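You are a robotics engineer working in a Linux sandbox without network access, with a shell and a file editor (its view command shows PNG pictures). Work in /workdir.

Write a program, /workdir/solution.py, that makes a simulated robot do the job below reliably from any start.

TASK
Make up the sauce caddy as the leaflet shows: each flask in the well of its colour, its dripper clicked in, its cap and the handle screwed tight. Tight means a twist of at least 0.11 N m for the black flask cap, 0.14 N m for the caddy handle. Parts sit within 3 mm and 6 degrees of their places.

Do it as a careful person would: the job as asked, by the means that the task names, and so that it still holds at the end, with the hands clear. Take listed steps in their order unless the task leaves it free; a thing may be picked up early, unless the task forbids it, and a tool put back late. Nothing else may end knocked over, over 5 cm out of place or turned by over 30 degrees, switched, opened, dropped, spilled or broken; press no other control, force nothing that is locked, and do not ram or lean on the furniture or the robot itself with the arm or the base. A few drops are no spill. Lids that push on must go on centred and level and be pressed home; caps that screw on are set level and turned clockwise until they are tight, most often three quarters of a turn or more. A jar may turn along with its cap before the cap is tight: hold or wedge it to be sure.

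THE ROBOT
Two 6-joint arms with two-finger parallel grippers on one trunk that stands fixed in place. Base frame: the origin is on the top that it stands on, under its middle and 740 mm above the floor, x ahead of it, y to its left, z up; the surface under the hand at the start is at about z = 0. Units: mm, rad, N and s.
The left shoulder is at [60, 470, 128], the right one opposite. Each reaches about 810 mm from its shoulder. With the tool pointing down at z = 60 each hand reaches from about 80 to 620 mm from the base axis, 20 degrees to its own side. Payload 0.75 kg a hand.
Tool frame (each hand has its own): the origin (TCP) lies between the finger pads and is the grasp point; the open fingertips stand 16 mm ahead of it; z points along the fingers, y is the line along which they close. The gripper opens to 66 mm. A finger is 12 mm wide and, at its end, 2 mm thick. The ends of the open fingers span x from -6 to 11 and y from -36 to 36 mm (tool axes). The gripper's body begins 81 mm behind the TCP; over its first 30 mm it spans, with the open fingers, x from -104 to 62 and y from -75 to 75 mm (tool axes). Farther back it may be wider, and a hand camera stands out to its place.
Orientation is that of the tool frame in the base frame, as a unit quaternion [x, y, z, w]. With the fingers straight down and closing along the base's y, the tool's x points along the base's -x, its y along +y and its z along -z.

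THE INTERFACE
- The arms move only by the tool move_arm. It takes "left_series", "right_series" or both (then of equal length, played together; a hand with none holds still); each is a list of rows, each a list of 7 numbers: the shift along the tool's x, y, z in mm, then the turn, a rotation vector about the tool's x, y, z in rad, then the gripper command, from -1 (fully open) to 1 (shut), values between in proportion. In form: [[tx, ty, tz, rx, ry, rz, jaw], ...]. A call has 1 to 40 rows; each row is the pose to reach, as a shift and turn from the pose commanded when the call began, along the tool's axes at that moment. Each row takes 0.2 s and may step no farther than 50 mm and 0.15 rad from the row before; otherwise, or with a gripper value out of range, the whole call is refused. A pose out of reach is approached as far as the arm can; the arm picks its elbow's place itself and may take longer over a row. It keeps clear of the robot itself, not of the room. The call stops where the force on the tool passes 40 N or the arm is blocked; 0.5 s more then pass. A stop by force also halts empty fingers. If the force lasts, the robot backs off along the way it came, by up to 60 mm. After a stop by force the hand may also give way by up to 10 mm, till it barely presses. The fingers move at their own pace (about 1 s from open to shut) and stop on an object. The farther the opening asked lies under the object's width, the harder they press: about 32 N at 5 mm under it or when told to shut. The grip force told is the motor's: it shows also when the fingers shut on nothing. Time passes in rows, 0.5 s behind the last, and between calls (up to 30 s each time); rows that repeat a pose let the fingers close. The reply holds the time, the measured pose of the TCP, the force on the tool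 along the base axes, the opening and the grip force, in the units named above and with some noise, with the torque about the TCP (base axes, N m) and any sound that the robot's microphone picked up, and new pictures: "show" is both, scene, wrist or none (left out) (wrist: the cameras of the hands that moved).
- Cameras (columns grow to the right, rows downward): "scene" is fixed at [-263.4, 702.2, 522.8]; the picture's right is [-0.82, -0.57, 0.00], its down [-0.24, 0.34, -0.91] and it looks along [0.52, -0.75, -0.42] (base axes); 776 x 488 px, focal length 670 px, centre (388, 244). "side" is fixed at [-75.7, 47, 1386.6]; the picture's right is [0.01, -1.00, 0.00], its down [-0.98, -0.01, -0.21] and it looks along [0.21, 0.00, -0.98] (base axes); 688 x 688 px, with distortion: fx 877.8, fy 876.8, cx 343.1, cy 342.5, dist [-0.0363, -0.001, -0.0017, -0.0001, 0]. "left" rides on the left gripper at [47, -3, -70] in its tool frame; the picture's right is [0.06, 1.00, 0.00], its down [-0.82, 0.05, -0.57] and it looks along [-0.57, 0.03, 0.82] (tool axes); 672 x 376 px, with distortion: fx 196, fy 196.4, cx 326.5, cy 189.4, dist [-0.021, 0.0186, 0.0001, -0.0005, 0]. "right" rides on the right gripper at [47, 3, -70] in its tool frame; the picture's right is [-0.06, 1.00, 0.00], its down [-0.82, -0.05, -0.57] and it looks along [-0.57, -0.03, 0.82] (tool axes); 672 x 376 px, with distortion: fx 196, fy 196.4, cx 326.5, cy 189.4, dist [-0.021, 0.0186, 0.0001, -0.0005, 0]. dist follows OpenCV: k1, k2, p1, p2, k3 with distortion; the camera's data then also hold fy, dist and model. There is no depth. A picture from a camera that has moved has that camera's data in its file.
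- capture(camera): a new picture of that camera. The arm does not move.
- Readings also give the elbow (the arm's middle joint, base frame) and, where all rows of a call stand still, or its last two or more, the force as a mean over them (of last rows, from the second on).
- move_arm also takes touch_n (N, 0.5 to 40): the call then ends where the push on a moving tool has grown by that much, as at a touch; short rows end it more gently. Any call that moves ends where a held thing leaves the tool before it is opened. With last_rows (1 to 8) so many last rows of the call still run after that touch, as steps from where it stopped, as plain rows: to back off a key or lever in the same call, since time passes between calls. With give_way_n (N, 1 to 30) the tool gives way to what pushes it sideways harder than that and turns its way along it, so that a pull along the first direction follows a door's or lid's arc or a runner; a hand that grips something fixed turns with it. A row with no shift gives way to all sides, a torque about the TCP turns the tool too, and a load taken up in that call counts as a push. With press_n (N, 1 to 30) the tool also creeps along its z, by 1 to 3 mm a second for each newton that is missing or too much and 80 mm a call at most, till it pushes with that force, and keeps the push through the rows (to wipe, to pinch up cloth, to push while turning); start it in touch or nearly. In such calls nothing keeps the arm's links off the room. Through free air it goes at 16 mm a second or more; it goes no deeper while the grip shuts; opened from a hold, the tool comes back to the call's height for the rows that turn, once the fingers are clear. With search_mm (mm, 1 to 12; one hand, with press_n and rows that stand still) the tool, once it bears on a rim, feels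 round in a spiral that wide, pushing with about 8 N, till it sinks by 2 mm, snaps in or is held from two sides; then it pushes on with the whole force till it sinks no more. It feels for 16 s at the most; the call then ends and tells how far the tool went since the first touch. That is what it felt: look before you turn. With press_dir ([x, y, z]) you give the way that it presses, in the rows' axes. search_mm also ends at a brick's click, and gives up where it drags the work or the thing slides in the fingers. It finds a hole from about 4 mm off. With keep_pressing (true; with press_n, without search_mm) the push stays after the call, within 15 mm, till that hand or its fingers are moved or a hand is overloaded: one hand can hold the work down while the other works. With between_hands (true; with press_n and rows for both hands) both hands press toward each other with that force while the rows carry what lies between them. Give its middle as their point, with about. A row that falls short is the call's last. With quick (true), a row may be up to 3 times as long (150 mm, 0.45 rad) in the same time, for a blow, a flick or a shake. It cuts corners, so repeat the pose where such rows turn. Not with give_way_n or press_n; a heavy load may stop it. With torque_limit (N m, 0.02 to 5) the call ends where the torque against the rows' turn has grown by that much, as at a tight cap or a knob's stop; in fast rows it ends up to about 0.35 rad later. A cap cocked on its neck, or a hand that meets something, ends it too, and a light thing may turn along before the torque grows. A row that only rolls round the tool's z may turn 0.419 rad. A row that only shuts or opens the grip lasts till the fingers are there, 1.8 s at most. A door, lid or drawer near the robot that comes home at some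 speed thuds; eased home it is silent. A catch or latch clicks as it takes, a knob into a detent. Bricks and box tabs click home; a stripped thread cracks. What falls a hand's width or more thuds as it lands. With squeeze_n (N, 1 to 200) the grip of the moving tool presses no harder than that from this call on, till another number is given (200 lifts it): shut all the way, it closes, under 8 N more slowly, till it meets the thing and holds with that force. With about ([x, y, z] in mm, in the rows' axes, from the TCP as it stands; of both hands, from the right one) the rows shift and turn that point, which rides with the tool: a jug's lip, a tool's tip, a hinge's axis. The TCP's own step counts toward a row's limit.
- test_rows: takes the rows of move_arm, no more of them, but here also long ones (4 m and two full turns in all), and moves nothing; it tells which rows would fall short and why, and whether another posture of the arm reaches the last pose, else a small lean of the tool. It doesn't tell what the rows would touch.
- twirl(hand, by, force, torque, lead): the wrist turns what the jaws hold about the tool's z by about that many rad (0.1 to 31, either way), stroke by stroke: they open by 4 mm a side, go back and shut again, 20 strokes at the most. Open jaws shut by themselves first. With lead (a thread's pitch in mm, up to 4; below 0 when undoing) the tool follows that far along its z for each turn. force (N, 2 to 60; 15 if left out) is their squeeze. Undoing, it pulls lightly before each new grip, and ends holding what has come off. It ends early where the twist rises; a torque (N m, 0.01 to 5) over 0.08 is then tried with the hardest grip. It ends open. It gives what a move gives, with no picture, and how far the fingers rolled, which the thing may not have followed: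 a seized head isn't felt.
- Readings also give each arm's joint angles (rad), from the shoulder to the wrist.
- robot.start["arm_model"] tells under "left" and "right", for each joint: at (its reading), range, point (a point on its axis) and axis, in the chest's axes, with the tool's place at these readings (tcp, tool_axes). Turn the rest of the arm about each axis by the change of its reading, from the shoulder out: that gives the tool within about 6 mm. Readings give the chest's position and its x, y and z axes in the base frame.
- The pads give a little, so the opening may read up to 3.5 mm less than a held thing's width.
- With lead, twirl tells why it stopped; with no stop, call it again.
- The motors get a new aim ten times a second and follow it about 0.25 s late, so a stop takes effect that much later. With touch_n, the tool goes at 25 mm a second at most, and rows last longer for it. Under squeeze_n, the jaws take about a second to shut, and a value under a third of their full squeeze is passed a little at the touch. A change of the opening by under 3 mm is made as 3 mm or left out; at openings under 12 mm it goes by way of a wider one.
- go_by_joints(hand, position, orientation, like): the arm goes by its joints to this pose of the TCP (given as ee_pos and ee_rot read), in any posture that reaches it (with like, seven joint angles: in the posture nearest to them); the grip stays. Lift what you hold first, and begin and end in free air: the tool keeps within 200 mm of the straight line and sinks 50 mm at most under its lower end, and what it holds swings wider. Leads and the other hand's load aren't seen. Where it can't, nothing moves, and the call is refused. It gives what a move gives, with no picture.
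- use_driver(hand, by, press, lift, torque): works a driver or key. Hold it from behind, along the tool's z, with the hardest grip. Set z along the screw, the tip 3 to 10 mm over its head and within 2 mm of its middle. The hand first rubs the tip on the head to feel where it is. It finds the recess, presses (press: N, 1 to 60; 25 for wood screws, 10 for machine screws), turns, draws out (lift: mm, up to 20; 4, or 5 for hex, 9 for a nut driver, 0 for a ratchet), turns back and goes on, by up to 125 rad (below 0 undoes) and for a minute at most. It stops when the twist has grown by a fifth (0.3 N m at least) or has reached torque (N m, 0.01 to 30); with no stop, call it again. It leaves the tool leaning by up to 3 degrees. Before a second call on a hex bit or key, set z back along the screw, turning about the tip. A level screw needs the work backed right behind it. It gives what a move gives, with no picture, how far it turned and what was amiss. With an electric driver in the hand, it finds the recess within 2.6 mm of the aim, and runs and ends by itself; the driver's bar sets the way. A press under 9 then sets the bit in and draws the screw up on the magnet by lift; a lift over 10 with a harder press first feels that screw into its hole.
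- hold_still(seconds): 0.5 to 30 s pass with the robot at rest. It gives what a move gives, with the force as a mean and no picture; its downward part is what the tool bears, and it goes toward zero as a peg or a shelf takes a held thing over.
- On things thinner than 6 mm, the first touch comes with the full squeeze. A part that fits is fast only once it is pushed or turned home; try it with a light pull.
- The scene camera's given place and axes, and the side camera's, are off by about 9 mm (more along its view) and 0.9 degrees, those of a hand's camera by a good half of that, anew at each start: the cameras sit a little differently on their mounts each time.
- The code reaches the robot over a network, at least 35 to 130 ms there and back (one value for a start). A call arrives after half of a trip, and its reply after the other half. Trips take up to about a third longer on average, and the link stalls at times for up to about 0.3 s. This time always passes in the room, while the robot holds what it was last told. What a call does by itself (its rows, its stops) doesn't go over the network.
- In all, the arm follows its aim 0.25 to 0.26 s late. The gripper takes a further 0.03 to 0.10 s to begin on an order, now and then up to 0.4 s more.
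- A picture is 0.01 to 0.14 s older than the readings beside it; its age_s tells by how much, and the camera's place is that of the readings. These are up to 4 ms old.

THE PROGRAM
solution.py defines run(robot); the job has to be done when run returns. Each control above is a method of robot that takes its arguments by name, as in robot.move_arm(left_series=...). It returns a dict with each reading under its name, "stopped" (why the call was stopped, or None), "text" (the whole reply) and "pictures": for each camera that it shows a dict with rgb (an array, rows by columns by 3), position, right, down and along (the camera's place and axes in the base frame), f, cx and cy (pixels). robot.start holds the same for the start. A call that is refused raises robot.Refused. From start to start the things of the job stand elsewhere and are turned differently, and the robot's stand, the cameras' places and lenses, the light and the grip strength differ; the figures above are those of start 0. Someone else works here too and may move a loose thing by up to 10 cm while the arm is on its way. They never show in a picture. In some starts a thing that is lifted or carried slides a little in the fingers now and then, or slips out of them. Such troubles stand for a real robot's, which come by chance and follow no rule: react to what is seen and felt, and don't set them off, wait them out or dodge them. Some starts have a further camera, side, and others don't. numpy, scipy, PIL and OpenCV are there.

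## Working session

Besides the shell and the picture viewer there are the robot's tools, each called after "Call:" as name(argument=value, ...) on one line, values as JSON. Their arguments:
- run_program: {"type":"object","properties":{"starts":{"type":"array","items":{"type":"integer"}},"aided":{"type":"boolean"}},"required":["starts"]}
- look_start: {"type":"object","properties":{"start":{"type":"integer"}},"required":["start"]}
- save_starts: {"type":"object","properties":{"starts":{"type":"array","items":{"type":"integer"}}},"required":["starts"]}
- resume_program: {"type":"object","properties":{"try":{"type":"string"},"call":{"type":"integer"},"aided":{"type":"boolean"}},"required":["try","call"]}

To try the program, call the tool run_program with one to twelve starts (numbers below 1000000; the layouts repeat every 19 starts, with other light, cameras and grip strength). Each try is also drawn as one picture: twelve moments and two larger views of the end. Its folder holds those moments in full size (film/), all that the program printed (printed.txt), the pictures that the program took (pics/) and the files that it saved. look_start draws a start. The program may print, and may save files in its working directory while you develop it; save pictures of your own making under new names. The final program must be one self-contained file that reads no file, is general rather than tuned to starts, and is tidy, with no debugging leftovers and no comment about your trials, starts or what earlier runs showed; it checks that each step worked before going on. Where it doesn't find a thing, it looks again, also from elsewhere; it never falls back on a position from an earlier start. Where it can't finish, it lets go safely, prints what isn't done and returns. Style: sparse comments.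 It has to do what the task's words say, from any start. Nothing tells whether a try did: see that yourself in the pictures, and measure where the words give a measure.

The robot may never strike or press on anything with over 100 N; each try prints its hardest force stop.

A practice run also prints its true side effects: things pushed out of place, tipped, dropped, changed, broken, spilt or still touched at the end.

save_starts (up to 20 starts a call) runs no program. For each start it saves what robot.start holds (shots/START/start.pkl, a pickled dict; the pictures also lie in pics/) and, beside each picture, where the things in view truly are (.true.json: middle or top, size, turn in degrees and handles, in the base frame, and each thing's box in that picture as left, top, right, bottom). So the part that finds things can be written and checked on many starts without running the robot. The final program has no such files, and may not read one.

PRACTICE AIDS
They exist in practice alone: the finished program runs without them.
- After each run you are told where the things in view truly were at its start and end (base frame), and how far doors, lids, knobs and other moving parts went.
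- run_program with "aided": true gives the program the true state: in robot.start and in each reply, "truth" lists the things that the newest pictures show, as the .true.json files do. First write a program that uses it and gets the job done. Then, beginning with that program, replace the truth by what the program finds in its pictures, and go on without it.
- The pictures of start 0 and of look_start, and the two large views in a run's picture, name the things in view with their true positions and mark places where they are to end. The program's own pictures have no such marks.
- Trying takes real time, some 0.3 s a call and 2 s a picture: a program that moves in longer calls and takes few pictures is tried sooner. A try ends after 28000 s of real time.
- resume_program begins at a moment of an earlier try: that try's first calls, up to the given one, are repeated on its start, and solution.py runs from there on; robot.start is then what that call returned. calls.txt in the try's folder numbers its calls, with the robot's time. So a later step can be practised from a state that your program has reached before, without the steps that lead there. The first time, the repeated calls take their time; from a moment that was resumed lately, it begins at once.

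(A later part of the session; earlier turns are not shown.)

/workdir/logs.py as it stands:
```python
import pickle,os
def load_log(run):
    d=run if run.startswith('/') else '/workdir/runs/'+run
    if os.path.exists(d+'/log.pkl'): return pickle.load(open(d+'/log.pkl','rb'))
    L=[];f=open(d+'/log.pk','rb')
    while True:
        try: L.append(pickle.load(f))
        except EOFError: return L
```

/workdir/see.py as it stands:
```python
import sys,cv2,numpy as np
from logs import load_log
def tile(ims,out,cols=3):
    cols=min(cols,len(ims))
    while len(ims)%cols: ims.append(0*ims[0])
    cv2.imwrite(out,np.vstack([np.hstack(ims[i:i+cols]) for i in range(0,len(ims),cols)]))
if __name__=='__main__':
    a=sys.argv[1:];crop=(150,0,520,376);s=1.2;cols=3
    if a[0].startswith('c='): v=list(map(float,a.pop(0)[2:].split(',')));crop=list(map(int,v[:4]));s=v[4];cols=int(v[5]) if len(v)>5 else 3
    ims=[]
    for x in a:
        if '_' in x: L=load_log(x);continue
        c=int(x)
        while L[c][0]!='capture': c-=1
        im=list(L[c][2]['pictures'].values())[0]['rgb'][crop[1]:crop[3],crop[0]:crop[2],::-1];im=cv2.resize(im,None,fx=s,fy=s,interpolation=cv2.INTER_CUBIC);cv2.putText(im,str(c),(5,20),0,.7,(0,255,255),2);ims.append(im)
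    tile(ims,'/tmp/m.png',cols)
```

Call:
run_program(starts=[60,71,73,74], aided=true)

```text
start 60: the program ran to its end; ended at 471 s after 258 calls; force stops 4, the hardest at 50 N; side effects: none; picture: runs/032_start60/film.png
truly, at the start (base frame, mm): sauce caddy middle [211.0, 47.0, 20.0], turned 177.0 degrees; red sauce flask middle [347.0, -44.0, 62.0], turned -36.0 degrees; yellow sauce flask middle [410.0, 226.0, 62.0], turned -18.0 degrees; green sauce flask middle [202.0, 262.0, 62.0], turned -6.0 degrees; brown sauce flask middle [287.0, 303.0, 62.0], turned 14.0 degrees; white dripper middle [364.0, -123.0, 34.0], turned -106.0 degrees; black flask cap middle [88.0, -299.0, 16.0], turned -131.0 degrees; white dripper middle [352.0, -163.0, 34.0], turned -106.0 degrees; black flask cap middle [246.0, -323.0, 16.0], turned -174.0 degrees; white dripper middle [341.0, -204.0, 34.0], turned -106.0 degrees; black flask cap middle [57.0, -139.0, 16.0], turned 6.0 degrees; white dripper middle [330.0, -244.0, 34.0], turned -106.0 degrees; black flask cap middle [120.0, -232.0, 16.0], turned 108.0 degrees; caddy handle middle [364.0, -291.0, 10.0], turned -53.0 degrees; dripper holder middle [341.0, -204.0, 15.0], turned -106.0 degrees; leaflet middle [601.0, 89.0, 133.0], turned -97.0 degrees
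truly, at the end (base frame, mm): sauce caddy middle [211.0, 47.0, 20.0], turned 177.0 degrees; red sauce flask middle [248.0, -133.0, 21.0], turned -96.0 degrees; yellow sauce flask middle [311.0, 255.0, 21.0], turned 162.0 degrees; green sauce flask middle [110.0, 263.0, 21.0], turned -175.0 degrees; brown sauce flask middle [287.0, 303.0, 62.0], turned 14.0 degrees; white dripper middle [361.0, -129.0, 34.0], turned -131.0 degrees; black flask cap middle [253.0, -217.0, 20.0], turned 174.0 degrees; white dripper middle [350.0, -169.0, 34.0], turned -61.0 degrees; black flask cap middle [204.0, -166.0, 14.0], turned -128.0 degrees; white dripper middle [429.0, -159.0, 9.0], turned 173.0 degrees; black flask cap middle [76.0, -271.0, 16.0], turned 17.0 degrees; white dripper middle [335.0, -243.0, 42.0], turned -104.0 degrees; black flask cap middle [117.0, -233.0, 16.0], turned 106.0 degrees; caddy handle middle [364.0, -291.0, 10.0], turned -53.0 degrees; dripper holder middle [338.0, -209.0, 15.0], turned -106.0 degrees
45 red flask from z 179 [([-91.0, -89.0, 21.0], 90)]
63 yellow flask from z 94 [([-89.0, 28.0, 21.0], 90)]
77 green flask from z 101 [([-83.0, -0.0, 21.0], 90)]
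92 dripper from z 63 [([7.0, -3.0, 34.0], 0)]
dripper the dripper was not where it had been
135 dripper from z 135 [([95.0, 46.0, 9.0], 115)]
148 dripper from z 135 [([12.0, 5.0, 42.0], 0)]
160 cap from z 45 [([-88.0, 82.0, 14.0], 90), ([-122.0, 93.0, 16.0], 0)]
cap the fingers did not close on the cap
189 cap from z 116 [([39.0, -163.0, 16.0], 0), ([27.0, -131.0, 16.0], 0)]
202 cap from z 155 [([172.0, 83.0, 20.0], 126), ([123.0, 134.0, 14.0], 88)]

start 71: the program ran to its end; ended at 408 s after 233 calls; force stops 0; side effects: flask red was dropped, not set down; flask green was dropped, not set down; flask yellow was dropped, not set down; picture: runs/032_start71/film.png
truly, at the start (base frame, mm): sauce caddy middle [243.0, 23.0, 20.0], turned -83.0 degrees; red sauce flask middle [319.0, 260.0, 62.0], turned 122.0 degrees; yellow sauce flask middle [325.0, 180.0, 62.0], turned 38.0 degrees; green sauce flask middle [217.0, 235.0, 62.0], turned 132.0 degrees; brown sauce flask middle [114.0, 159.0, 62.0], turned 19.0 degrees; white dripper middle [312.0, -102.0, 34.0], turned -88.0 degrees; black flask cap middle [228.0, -142.0, 16.0], turned -168.0 degrees; white dripper middle [313.0, -144.0, 34.0], turned -88.0 degrees; black flask cap middle [427.0, -79.0, 16.0], turned 119.0 degrees; white dripper middle [314.0, -186.0, 34.0], turned -88.0 degrees; black flask cap middle [139.0, -181.0, 16.0], turned 138.0 degrees; white dripper middle [316.0, -228.0, 34.0], turned -88.0 degrees; black flask cap middle [437.0, -168.0, 16.0], turned -108.0 degrees; caddy handle middle [85.0, -252.0, 10.0], turned -78.0 degrees; dripper holder middle [314.0, -186.0, 15.0], turned -88.0 degrees; leaflet middle [589.0, 34.0, 133.0], turned -95.0 degrees
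truly, at the end (base frame, mm): sauce caddy middle [243.0, 23.0, 20.0], turned -83.0 degrees; red sauce flask middle [260.0, 341.0, 21.0], turned -56.0 degrees; yellow sauce flask middle [262.0, 265.0, 21.0], turned 36.0 degrees; green sauce flask middle [154.0, 351.0, 21.0], turned -18.0 degrees; brown sauce flask middle [114.0, 159.0, 62.0], turned 19.0 degrees; white dripper middle [347.0, -112.0, 9.0], turned -72.0 degrees; black flask cap middle [228.0, -144.0, 16.0], turned -164.0 degrees; white dripper middle [385.0, -146.0, 9.0], turned 32.0 degrees; black flask cap middle [370.0, -84.0, 16.0], turned 28.0 degrees; white dripper middle [250.0, -131.0, 9.0], turned -139.0 degrees; black flask cap middle [131.0, -221.0, 14.0], turned -91.0 degrees; white dripper middle [311.0, -189.0, 34.0], turned -69.0 degrees; black flask cap middle [401.0, -275.0, 16.0], turned 97.0 degrees; caddy handle middle [85.0, -252.0, 10.0], turned -78.0 degrees; dripper holder middle [312.0, -189.0, 15.0], turned -88.0 degrees
44 red flask from z 99 [([-54.0, 81.0, 21.0], 90)]
57 yellow flask from z 98 [([-64.0, 81.0, 21.0], 90)]
70 green flask from z 159 [([-59.0, 116.0, 21.0], 90)]
84 dripper from z 94 [([55.0, 7.0, 9.0], 115)]
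97 dripper from z 65 [([16.0, -3.0, 42.0], 0)]
110 dripper from z 135 [([74.0, 42.0, 9.0], 115), ([-63.0, 57.0, 8.0], 115)]
123 dripper from z 136 [([-0.0, 43.0, 34.0], 0)]
137 cap from z 156 [([-3.0, -39.0, 14.0], 88)]
150 cap from z 151 [([-33.0, -106.0, 16.0], 180)]
163 cap from z 45 [([4.0, -1.0, 16.0], 0)]
177 cap from z 69 [([-54.0, -4.0, 16.0], 180)]

start 73: the program ran to its end; ended at 460 s after 244 calls; force stops 0; side effects: none; picture: runs/032_start73/film.png
truly, at the start (base frame, mm): sauce caddy middle [318.0, -45.0, 20.0], turned -92.0 degrees; red sauce flask middle [354.0, 125.0, 62.0], turned 80.0 degrees; yellow sauce flask middle [285.0, 142.0, 62.0], turned 25.0 degrees; green sauce flask middle [135.0, 250.0, 62.0], turned 131.0 degrees; brown sauce flask middle [450.0, 91.0, 62.0], turned -113.0 degrees; white dripper middle [401.0, -179.0, 34.0], turned -94.0 degrees; black flask cap middle [293.0, -214.0, 16.0], turned -115.0 degrees; white dripper middle [398.0, -221.0, 34.0], turned -94.0 degrees; black flask cap middle [117.0, -164.0, 16.0], turned 83.0 degrees; white dripper middle [395.0, -263.0, 34.0], turned -94.0 degrees; black flask cap middle [198.0, -268.0, 16.0], turned -131.0 degrees; white dripper middle [392.0, -304.0, 34.0], turned -94.0 degrees; black flask cap middle [207.0, -427.0, 16.0], turned -100.0 degrees; caddy handle middle [475.0, -33.0, 10.0], turned -13.0 degrees; dripper holder middle [395.0, -263.0, 15.0], turned -94.0 degrees
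truly, at the end (base frame, mm): sauce caddy middle [318.0, -45.0, 20.0], turned -92.0 degrees; red sauce flask middle [336.0, 134.0, 62.0], turned 83.0 degrees; yellow sauce flask middle [274.0, 254.0, 21.0], turned -89.0 degrees; green sauce flask middle [118.0, 243.0, 62.0], turned 149.0 degrees; brown sauce flask middle [450.0, 91.0, 62.0], turned -113.0 degrees; white dripper middle [398.0, -181.0, 34.0], turned -94.0 degrees; black flask cap middle [336.0, -177.0, 16.0], turned -127.0 degrees; white dripper middle [405.0, -223.0, 37.0], turned -94.0 degrees; black flask cap middle [143.0, -163.0, 14.0], turned 82.0 degrees; white dripper middle [214.0, -271.0, 8.0], turned 16.0 degrees; black flask cap middle [189.0, -264.0, 16.0], turned -130.0 degrees; white dripper middle [267.0, -283.0, 9.0], turned 77.0 degrees; black flask cap middle [208.0, -428.0, 16.0], turned -98.0 degrees; caddy handle middle [475.0, -33.0, 10.0], turned -13.0 degrees; dripper holder middle [392.0, -264.0, 15.0], turned -94.0 degrees
43 red flask from z 66 [([-12.0, 10.0, 62.0], 0)]
56 yellow flask from z 136 [([-5.0, 113.0, 21.0], 90)]
69 green flask from z 70 [([-10.0, -5.0, 62.0], 0)]
83 dripper from z 66 [([3.0, 3.0, 34.0], 0)]
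98 dripper from z 65 [([12.0, 3.0, 37.0], 86)]
110 dripper from z 64 [([-170.0, -12.0, 8.0], 115)]
123 dripper from z 96 [([-121.0, 24.0, 9.0], 115)]
cap the cap was not where it had been
cap the fingers did not close on the cap
174 cap from z 45 [([31.0, 3.0, 14.0], 88)]
188 cap from z 47 [([5.0, 3.0, 16.0], 0)]

start 74: the program ran to its end; ended at 447 s after 241 calls; force stops 0; side effects: flask red is still touched; picture: runs/032_start74/film.png
truly, at the start (base frame, mm): sauce caddy middle [314.0, 58.0, 20.0], turned -97.0 degrees; red sauce flask middle [171.0, 300.0, 62.0], turned 76.0 degrees; yellow sauce flask middle [461.0, 1.0, 62.0], turned -89.0 degrees; green sauce flask middle [301.0, 373.0, 62.0], turned 60.0 degrees; brown sauce flask middle [172.0, 189.0, 62.0], turned 122.0 degrees; white dripper middle [375.0, -65.0, 34.0], turned -88.0 degrees; black flask cap middle [205.0, -273.0, 16.0], turned 50.0 degrees; white dripper middle [376.0, -107.0, 34.0], turned -88.0 degrees; black flask cap middle [297.0, 224.0, 16.0], turned -178.0 degrees; white dripper middle [378.0, -149.0, 34.0], turned -88.0 degrees; black flask cap middle [164.0, -17.0, 16.0], turned 107.0 degrees; white dripper middle [379.0, -191.0, 34.0], turned -88.0 degrees; black flask cap middle [527.0, -189.0, 16.0], turned -152.0 degrees; caddy handle middle [367.0, -363.0, 10.0], turned -90.0 degrees; dripper holder middle [378.0, -149.0, 15.0], turned -88.0 degrees; leaflet middle [633.0, 203.0, 133.0], turned -83.0 degrees
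truly, at the end (base frame, mm): 
43 red flask from z 71 [([-28.0, 47.0, 60.0], 47)]
59 yellow flask from z 173 [([53.0, 93.0, 21.0], 90)]
73 green flask from z 141 [([-50.0, -81.0, 21.0], 90)]
89 dripper from z 173 [([146.0, -44.0, 9.0], 115)]
102 dripper from z 174 [([129.0, 28.0, 9.0], 115)]
116 dripper from z 174 [([66.0, 104.0, 11.0], 63)]
129 dripper from z 135 [([154.0, -107.0, 11.0], 63)]
143 cap from z 150 [([-101.0, -5.0, 14.0], 90)]
157 cap from z 155 []
171 cap from z 117 []
185 cap from z 41 []
```

```bash
cd /workdir && cat > tmp.py <<'E'
import cv2,numpy as np
from logs import load_log
from see import tile
ims=[]
for r in ('032_start71','032_start73','032_start60'):
    L=load_log(r);C=[e for e in L[-54:] if e[0]=='capture']
    T={}
    for e in C:
        for t in e[2]['truth']: T[tuple(t['centre'])]=t
    for t in T.values():
        if t['tilt']>5 and 'handle' not in t['name'] and 'leaf' not in t['name'] or (t['centre'][2]==42):
            best=None
            for e in C:
                p=list(e[2]['pictures'].values())[0];v=np.array([p['right'],p['down'],p['along']])@(np.array(t['centre'])-p['position']);u=v[:2]/v[2]*p['f']+(p['cx'],p['cy'])
                if v[2]>0 and 60<u[0]<610 and 40<u[1]<150 and (best is None or v[2]<best[0]): best=(v[2],u,p['rgb'])
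            if best:
                im=cv2.warpAffine(best[2][:,:,::-1],np.array([[2.2,0,110-2.2*best[1][0]],[0,2.2,110-2.2*best[1][1]]]),(220,220),flags=cv2.INTER_CUBIC)
                cv2.putText(im,'%s %d'%(t['name'][:5],t['tilt']),(3,14),0,.5,(255,0,0),1);ims.append(im)
tile(ims[:24],'/tmp/m.png',6)
E
python tmp.py; tail -5 runs/032_start74/say.txt | cut -c1-200; grep '!!' runs/032_start60/say.txt | cut -c1-200 | grep -v thud
```

```text
177 332s         miss right [0.45 0.68 0.04] 0.468
178 335s         miss right [-0.06  0.87  0.75] 0.363
179 337s         miss right [-0.12  0.61  0.54] 0.317
181 338s       look 0.80 cap n89 0.80 su0 [0.4 0.1 0.1]
183 341s       look 0.81 cap n90 0.81 su0 [ 0. -0.  0.]
166 316s !! stopped in row 7 (right hand): the force on the tool passed its limit at 43 N (the readings are from after the stop); the commanded pose is now the measured one
168 320s !! stopped in row 4 (right hand): the force on the tool passed its limit at 42 N (the readings are from after the stop); the commanded pose is now the measured one
170 325s !! stopped in row 4 (right hand): the force on the tool passed its limit at 50 N (the readings are from after the stop); the commanded pose is now the measured one
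172 329s !! stopped in row 3 (right hand): the force on the tool passed its limit at 46 N (the readings are from after the stop); the commanded pose is now the measured one
```

View /tmp/m.png

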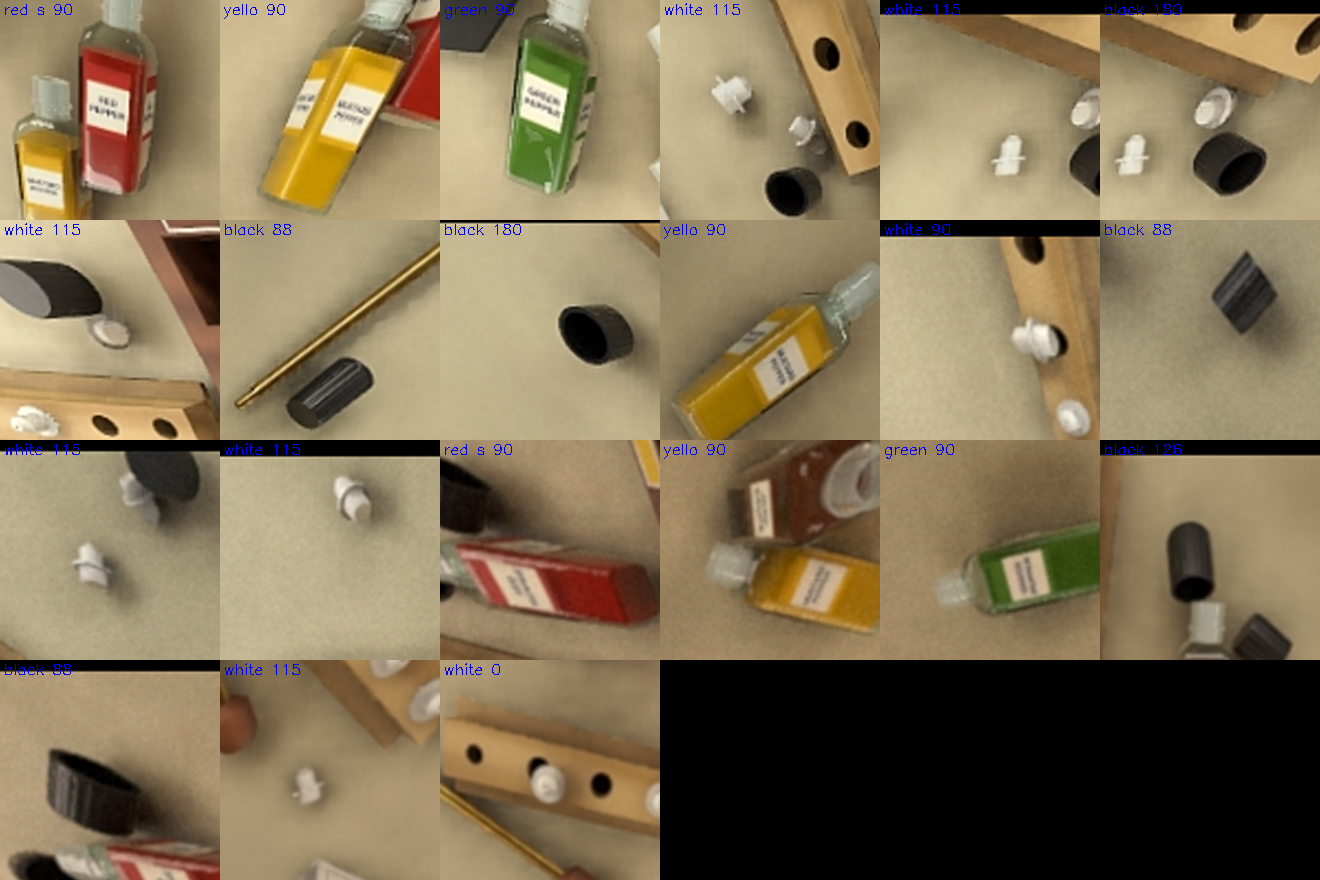

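```bash
cd /workdir && wc -l src/*.py && cat src/p0_base.py src/p1_models.py
```

```text
  141 src/p0_base.py
  111 src/p1_models.py
  267 src/p2_vision.py
  185 src/p3_arm.py
  209 src/p4_cell.py
  169 src/p5_find.py
  362 src/p6_hands.py
  157 src/p7_job.py
 1601 total
"""Makes up the sauce caddy: flasks, drippers, caps and handle, in the leaflet's order.

The hand cameras track edge models of the parts. One Kalman filter holds the places of the
parts together with the errors of both arms, so every look also calibrates the arm.
"""
import copy

import cv2
import numpy as np
from numpy.linalg import inv, norm
from scipy import ndimage
from scipy.optimize import linear_sum_assignment
from scipy.spatial.transform import Rotation

X, Y, Z = np.eye(3)


class Trouble(Exception):
    """A step did not work; it may be tried again."""


# ---------------------------------------------------------------- geometry

def rot(vector):
    return Rotation.from_rotvec(vector).as_matrix()


def rotvec(R):
    return Rotation.from_matrix(R).as_rotvec()


def spin(axis, angle):
    angle = np.asarray(angle, float)
    i, j = (axis + 1) % 3, (axis + 2) % 3
    R = np.zeros(angle.shape + (3, 3))
    R[..., axis, axis] = 1
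    R[..., i, i] = R[..., j, j] = np.cos(angle)
    R[..., j, i], R[..., i, j] = np.sin(angle), -np.sin(angle)
    return R


def pose(p=(0, 0, 0), R=np.eye(3)):
    p = np.asarray(p, float)
    T = np.zeros(np.broadcast_shapes(p.shape[:-1], R.shape[:-2]) + (4, 4))
    T[..., :3, :3], T[..., :3, 3], T[..., 3, 3] = R, p, 1
    return T


def apply(T, points):
    points = np.asarray(points, float)
    if points.ndim == 1:
        return T[..., :3, :3] @ points + T[..., :3, 3]
    return points @ T[..., :3, :3].swapaxes(-1, -2) + T[..., None, :3, 3]


def nudge(step):
    return pose(step[:3], rot(step[3:]))


def twists(T):
    """Turns a small shift and turn in the frame T into a twist about the base origin."""
    R = T[:3, :3]
    return np.block([[R, np.cross(T[:3, 3], R.T).T], [0 * R, R]])


def unit(v):
    return v / (norm(v, axis=-1, keepdims=True) + 1e-12)


def wrap(angle, period=2 * np.pi):
    return (angle + period / 2) % period - period / 2


def heading(T):
    return np.arctan2(T[1, 0], T[0, 0])


def lean(T):
    return np.arccos(np.clip(T[..., 2, 2], -1, 1))


def downward(yaw, tilt=0.):
    """Tool pointing down with its camera looking toward yaw; tilt swings the fingers that way."""
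    return spin(2, yaw) @ spin(1, np.pi - np.asarray(tilt))


def distance(solids, points):
    """Signed distance to upright rounded blocks, each (x, y, bottom, top, half x, half y, radius)."""
    best = np.full(points.shape[:-1], np.inf)
    for x, y, bottom, top, hx, hy, radius in solids:
        a, b = abs(points[..., 0] - x) - hx + radius, abs(points[..., 1] - y) - hy + radius
        side = np.hypot(np.maximum(a, 0), np.maximum(b, 0)) + np.minimum(np.maximum(a, b), 0) - radius
        end = np.maximum(bottom - points[..., 2], points[..., 2] - top)
        best = np.minimum(best, np.hypot(np.maximum(side, 0), np.maximum(end, 0))
                          + np.minimum(np.maximum(side, end), 0))
    return best


# ---------------------------------------------------------------- arm kinematics, from the shoulder

UPPER, BEND, FORE, HAND = 305.85, 0.19595, 300., 199.8
LEAST_FOLD = 0.25
LOW = np.array([-2.6, -1.7, 0.3, -2.9, 0.2, -2.95])
HIGH = np.array([2.6, 1.15, 2.95, 2.9, 2.12, 2.95])


def forward(q, stretch=(0, 0)):
    """Tool pose, joint axes and a point on each axis."""
    waist = spin(2, q[..., 0])
    elbow = (waist @ spin(1, q[..., 1] + BEND))[..., 2] * (UPPER + stretch[0])
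    fore = waist @ spin(1, q[..., 1] + q[..., 2])
    wrist = elbow + fore[..., 2] * (FORE + stretch[1])
    rolled = fore @ spin(2, q[..., 3])
    R = rolled @ spin(1, q[..., 4]) @ spin(2, q[..., 5])
    axes = [waist[..., 2], waist[..., 1], waist[..., 1], fore[..., 2], rolled[..., 1], R[..., 2]]
    points = [0 * elbow, 0 * elbow, elbow, wrist, wrist, wrist]
    return pose(wrist + R[..., 2] * HAND, R), np.stack(axes, -2), np.stack(points, -2)


def inverse(T, stretch=(0, 0), least_fold=0.):
    upper, fore = UPPER + stretch[0], FORE + stretch[1]
    x, y, z = np.moveaxis(T[..., :3, 3] - T[..., :3, 2] * HAND, -1, 0)
    out = np.hypot(x, y)
    fold = np.arccos(np.clip((out ** 2 + z ** 2 - upper ** 2 - fore ** 2) / (2 * upper * fore), -1, np.cos(least_fold)))
    waist = np.arctan2(y, x)
    shoulder = np.arctan2(out, z) - np.arctan2(fore * np.sin(fold), upper + fore * np.cos(fold)) - BEND
    M = (spin(2, waist) @ spin(1, shoulder + fold + BEND)).swapaxes(-1, -2) @ T[..., :3, :3]
    return np.stack([waist, shoulder, fold + BEND, np.arctan2(M[..., 1, 2], M[..., 0, 2]), lean(M),
                     np.arctan2(M[..., 2, 1], -M[..., 2, 0])], -1)


def gravity(q, load=0.):
    """Torque of the arm's weight at each joint, N m."""
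    T, axes, points = forward(q)
    elbow, wrist = points[..., 2, :], points[..., 3, :]
    masses = [(0.79, 0.7 * elbow, 1), (0.73, 0.37 * elbow + 0.63 * wrist, 2),
              (0.8, apply(T, (-8, 0, -95)), 5), (load, T[..., :3, 3], 5)]
    return sum(9.81e-3 * mass * (np.cross(Z, at[..., None, :] - points) * axes).sum(-1) * (np.arange(6) <= last)
               for mass, at, last in masses)


# ---------------------------------------------------------------- shapes of the parts

# How an edge looks: weights on (outside - inside) of R, G, B; whether it is a thin line; its scatter in px.
DARK, WOOD, HOLE = (.33, .34, .33, 0, .3), (0, .5, .5, 0, .3), (1, 0, 0, 0, .3)
WHITE, GLASS, LINE = (0, 0, -1, 0, .3), (0, 0, -.9, 0, .7), (0, 0, 1, 1, .3)
TINTED, WARM = (0, 0, 1, 0, .7), (-1.2, 0, 1.6, 0, .5)
BRASS, RUDDY, BLACK = (0, -1, 1.6, 0, .6), (-2, 1.5, .8, 0, .5), (1.2, .5, -.7, 0, .3)
FINE = 0.5


def segment(a, b, trim=0.):
    a, b = np.array(a, float), np.array(b, float)
    along = unit(b - a)
    return a + np.arange(trim + FINE / 2, norm(b - a) - trim, FINE)[:, None] * along, along


def perimeter(hx, hy, radius):
    """Points round a rounded rectangle, with their outward normals."""
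    points, normals = [], []
    for k in range(4):
        a, b = ((hx, hy), (hy, hx))[k % 2]
        run = np.arange(radius - b + FINE / 2, b - radius, FINE)
        count = int(radius * np.pi / 2 / FINE)
        angle = np.r_[0 * run, (np.arange(count) + .5) * np.pi / 2 / max(count, 1)]
        n = spin(2, angle)[..., 0]
        p = np.c_[0 * angle + a - radius, np.r_[run, np.full(count, b - radius)], 0 * angle] + radius * n
        points.append(p @ spin(2, k * np.pi / 2).T)
        normals.append(n @ spin(2, k * np.pi / 2).T)
    return np.vstack(points), np.vstack(normals)


def strokes(points, along, out, look):
    return np.hstack([np.broadcast_to(part, (len(points), np.shape(part)[-1])) for part in (points, along, out, look)])


def disc(radius, bottom, top):
    return 0, 0, bottom, top, radius, radius, radius


class Model:
    """Solids for hiding and clearance; outlines and flat marks for tracking."""

    def __init__(self, solids, outlines=(), marks=(), lines=(), spacing=2.5):
        self.solids, self.lines, self.spacing = solids, [np.zeros((0, 14)), *lines], spacing
        self.outlines = [(solid, *perimeter(*solid[4:]), look) for solid, look in outlines]
        self.marks = []
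        for place, size, look in marks:
            p, n = perimeter(*size)
            R = place[:3, :3]
            self.marks.append((place, strokes(apply(place, p), np.cross(Z, n) @ R.T, n @ R.T, look)))
        corners = np.array([(x + s * hx, y + s * hy, z) for x, y, low, high, hx, hy, _ in solids
                            for s, z in ((-1, low), (1, high))] or [(0, 0, 0)])
        self.middle = (corners.min(0) + corners.max(0)) / 2
        self.size = norm(corners.max(0) - self.middle)

    def edges(self, eye):
        """Rows of point, tangent, outward direction and look, as seen from the eye."""
        found = self.lines + [mark for place, mark in self.marks
                              if unit(eye - place[:3, 3]) @ place[:3, 2] > 0.1]
        for (x, y, bottom, top, *_), p, n, look in self.outlines:
            p = p + (x, y, 0)
            facing = ((eye - p) * n).sum(1) > 0
            for z, up in ((bottom, -1), (top, 1)):
                rim = facing != (up * (eye[2] - z) > 0)
                found.append(strokes(p[rim] + z * Z, np.cross(Z, n[rim]), n[rim] + up * Z, look))
            for i in np.flatnonzero(facing != np.roll(facing, 1)):
                corner = (p[i] + p[i - 1]) / 2
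                found.append(strokes(*segment(corner + bottom * Z, corner + top * Z), n[i] + n[i - 1], look))
        return np.vstack(found)


def finger_model(opening):
    lines = []
    for side in (-1, 1):
        y = side * (opening / 2 - 0.13)
        lines += [strokes(*segment((9.38, y + side * 1.415, 16), (17.4, y + side * 16.6, -22), 3), X + Z, DARK),
                  strokes(*segment((-0.56, y, 16), (9.38, y, 16), 1.5), -side * Y, DARK),
                  strokes(*segment((-0.56, y, 16), (-15.14, y + side * 3.5, -30), 3), -side * Y, DARK)]
    return Model([], lines=lines)


WELLS = {'red': (-37, 37), 'yellow': (37, 37), 'green': (-37, -37), 'brown': (37, -37)}
CADDY_TOP, WELL_FLOOR = 40., 8.
FLASK_TOP, CAP_REST, CAP_SEAT, HANDLE_REST, HANDLE_SEAT = 124., 118., 111., 33.5, 28.5
SOCKETS = [pose((x, 0, 30)) for x in (-84, -42, 0, 42)]

CADDY = Model(
    [(0, 0, 0, CADDY_TOP, 74, 74, 0)], [((0, 0, 0, CADDY_TOP, 74, 74, 0), WOOD)],
    [(pose((x, y, CADDY_TOP)), (21.8, 21.8, 0), HOLE) for x, y in WELLS.values()]
    + [(pose((x, np.sign(y) * 66.9, CADDY_TOP + .2)), (15.8, 4.9, 0), LINE) for x, y in WELLS.values()]
    + [(pose((0, 0, CADDY_TOP)), (4.3, 4.3, 4.3), HOLE)])
FLASK = Model(
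    [(0, 0, 0, 90, 21, 21, 7), disc(17, 0, 96), disc(10.6, 0, FLASK_TOP)],
    [((0, 0, 2, 89, 20.6, 20.6, 7), TINTED), (disc(10.8, 101, FLASK_TOP), GLASS)],
    [(pose(R=spin(2, k * np.pi / 2)) @ pose((21, 0, 57), spin(1, np.pi / 2)), (13.5, 13, 0), WHITE) for k in range(4)])
HOLDER = Model(
    [(0, 0, 0, 5, 104.5, 28, 0), (0, 0, 0, 30, 104.5, 17, 0)],
    [((0, 0, 0, 5, 104.5, 28, 0), WARM), ((0, 0, 5, 30, 104.5, 17, 0), WARM)],
    [(pose((84, 0, 30)), (5, 5, 5), HOLE)])
DRIPPER = Model([disc(10.5, 0, 2), disc(6, 0, 11), disc(2.4, 0, 16), disc(5.5, -8, 0)], [(disc(10.5, 0.8, 2), GLASS)],
                [(pose((0, 0, 16)), (2.4, 2.4, 2.4), WHITE), (pose((0, 0, 16)), (1.1, 1.1, 1.1), HOLE)], spacing=1.2)
SHELL = [disc(14.5, 0, 29.5), disc(13.3, 3, 32.6)]
CAP = Model(SHELL, [(part, BLACK) for part in SHELL])
KNOB = [disc(14.9, 153, 165), disc(13.2, 149, 169.5), disc(10.4, 146, 173)]
HANDLE = Model([disc(4, 0, 10), disc(5, 10, 146), *KNOB],
               [(disc(3.9, 0, 10), BRASS), (disc(4.9, 10, 146), BRASS), *((part, RUDDY) for part in KNOB)])
LYING = pose((0, 0, 10), spin(1, np.radians(86))) @ pose((0, 0, -86.5))
LEAFLET = Model([(0, 60, 0, 298, 215, 60, 0)])
OTHER_HAND = Model([(4, 0, -40, 16, 20, 54, 0), (0, 0, -81, -40, 32, 75, 0), (-21, 0, -260, -70, 83, 75, 0)])
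```

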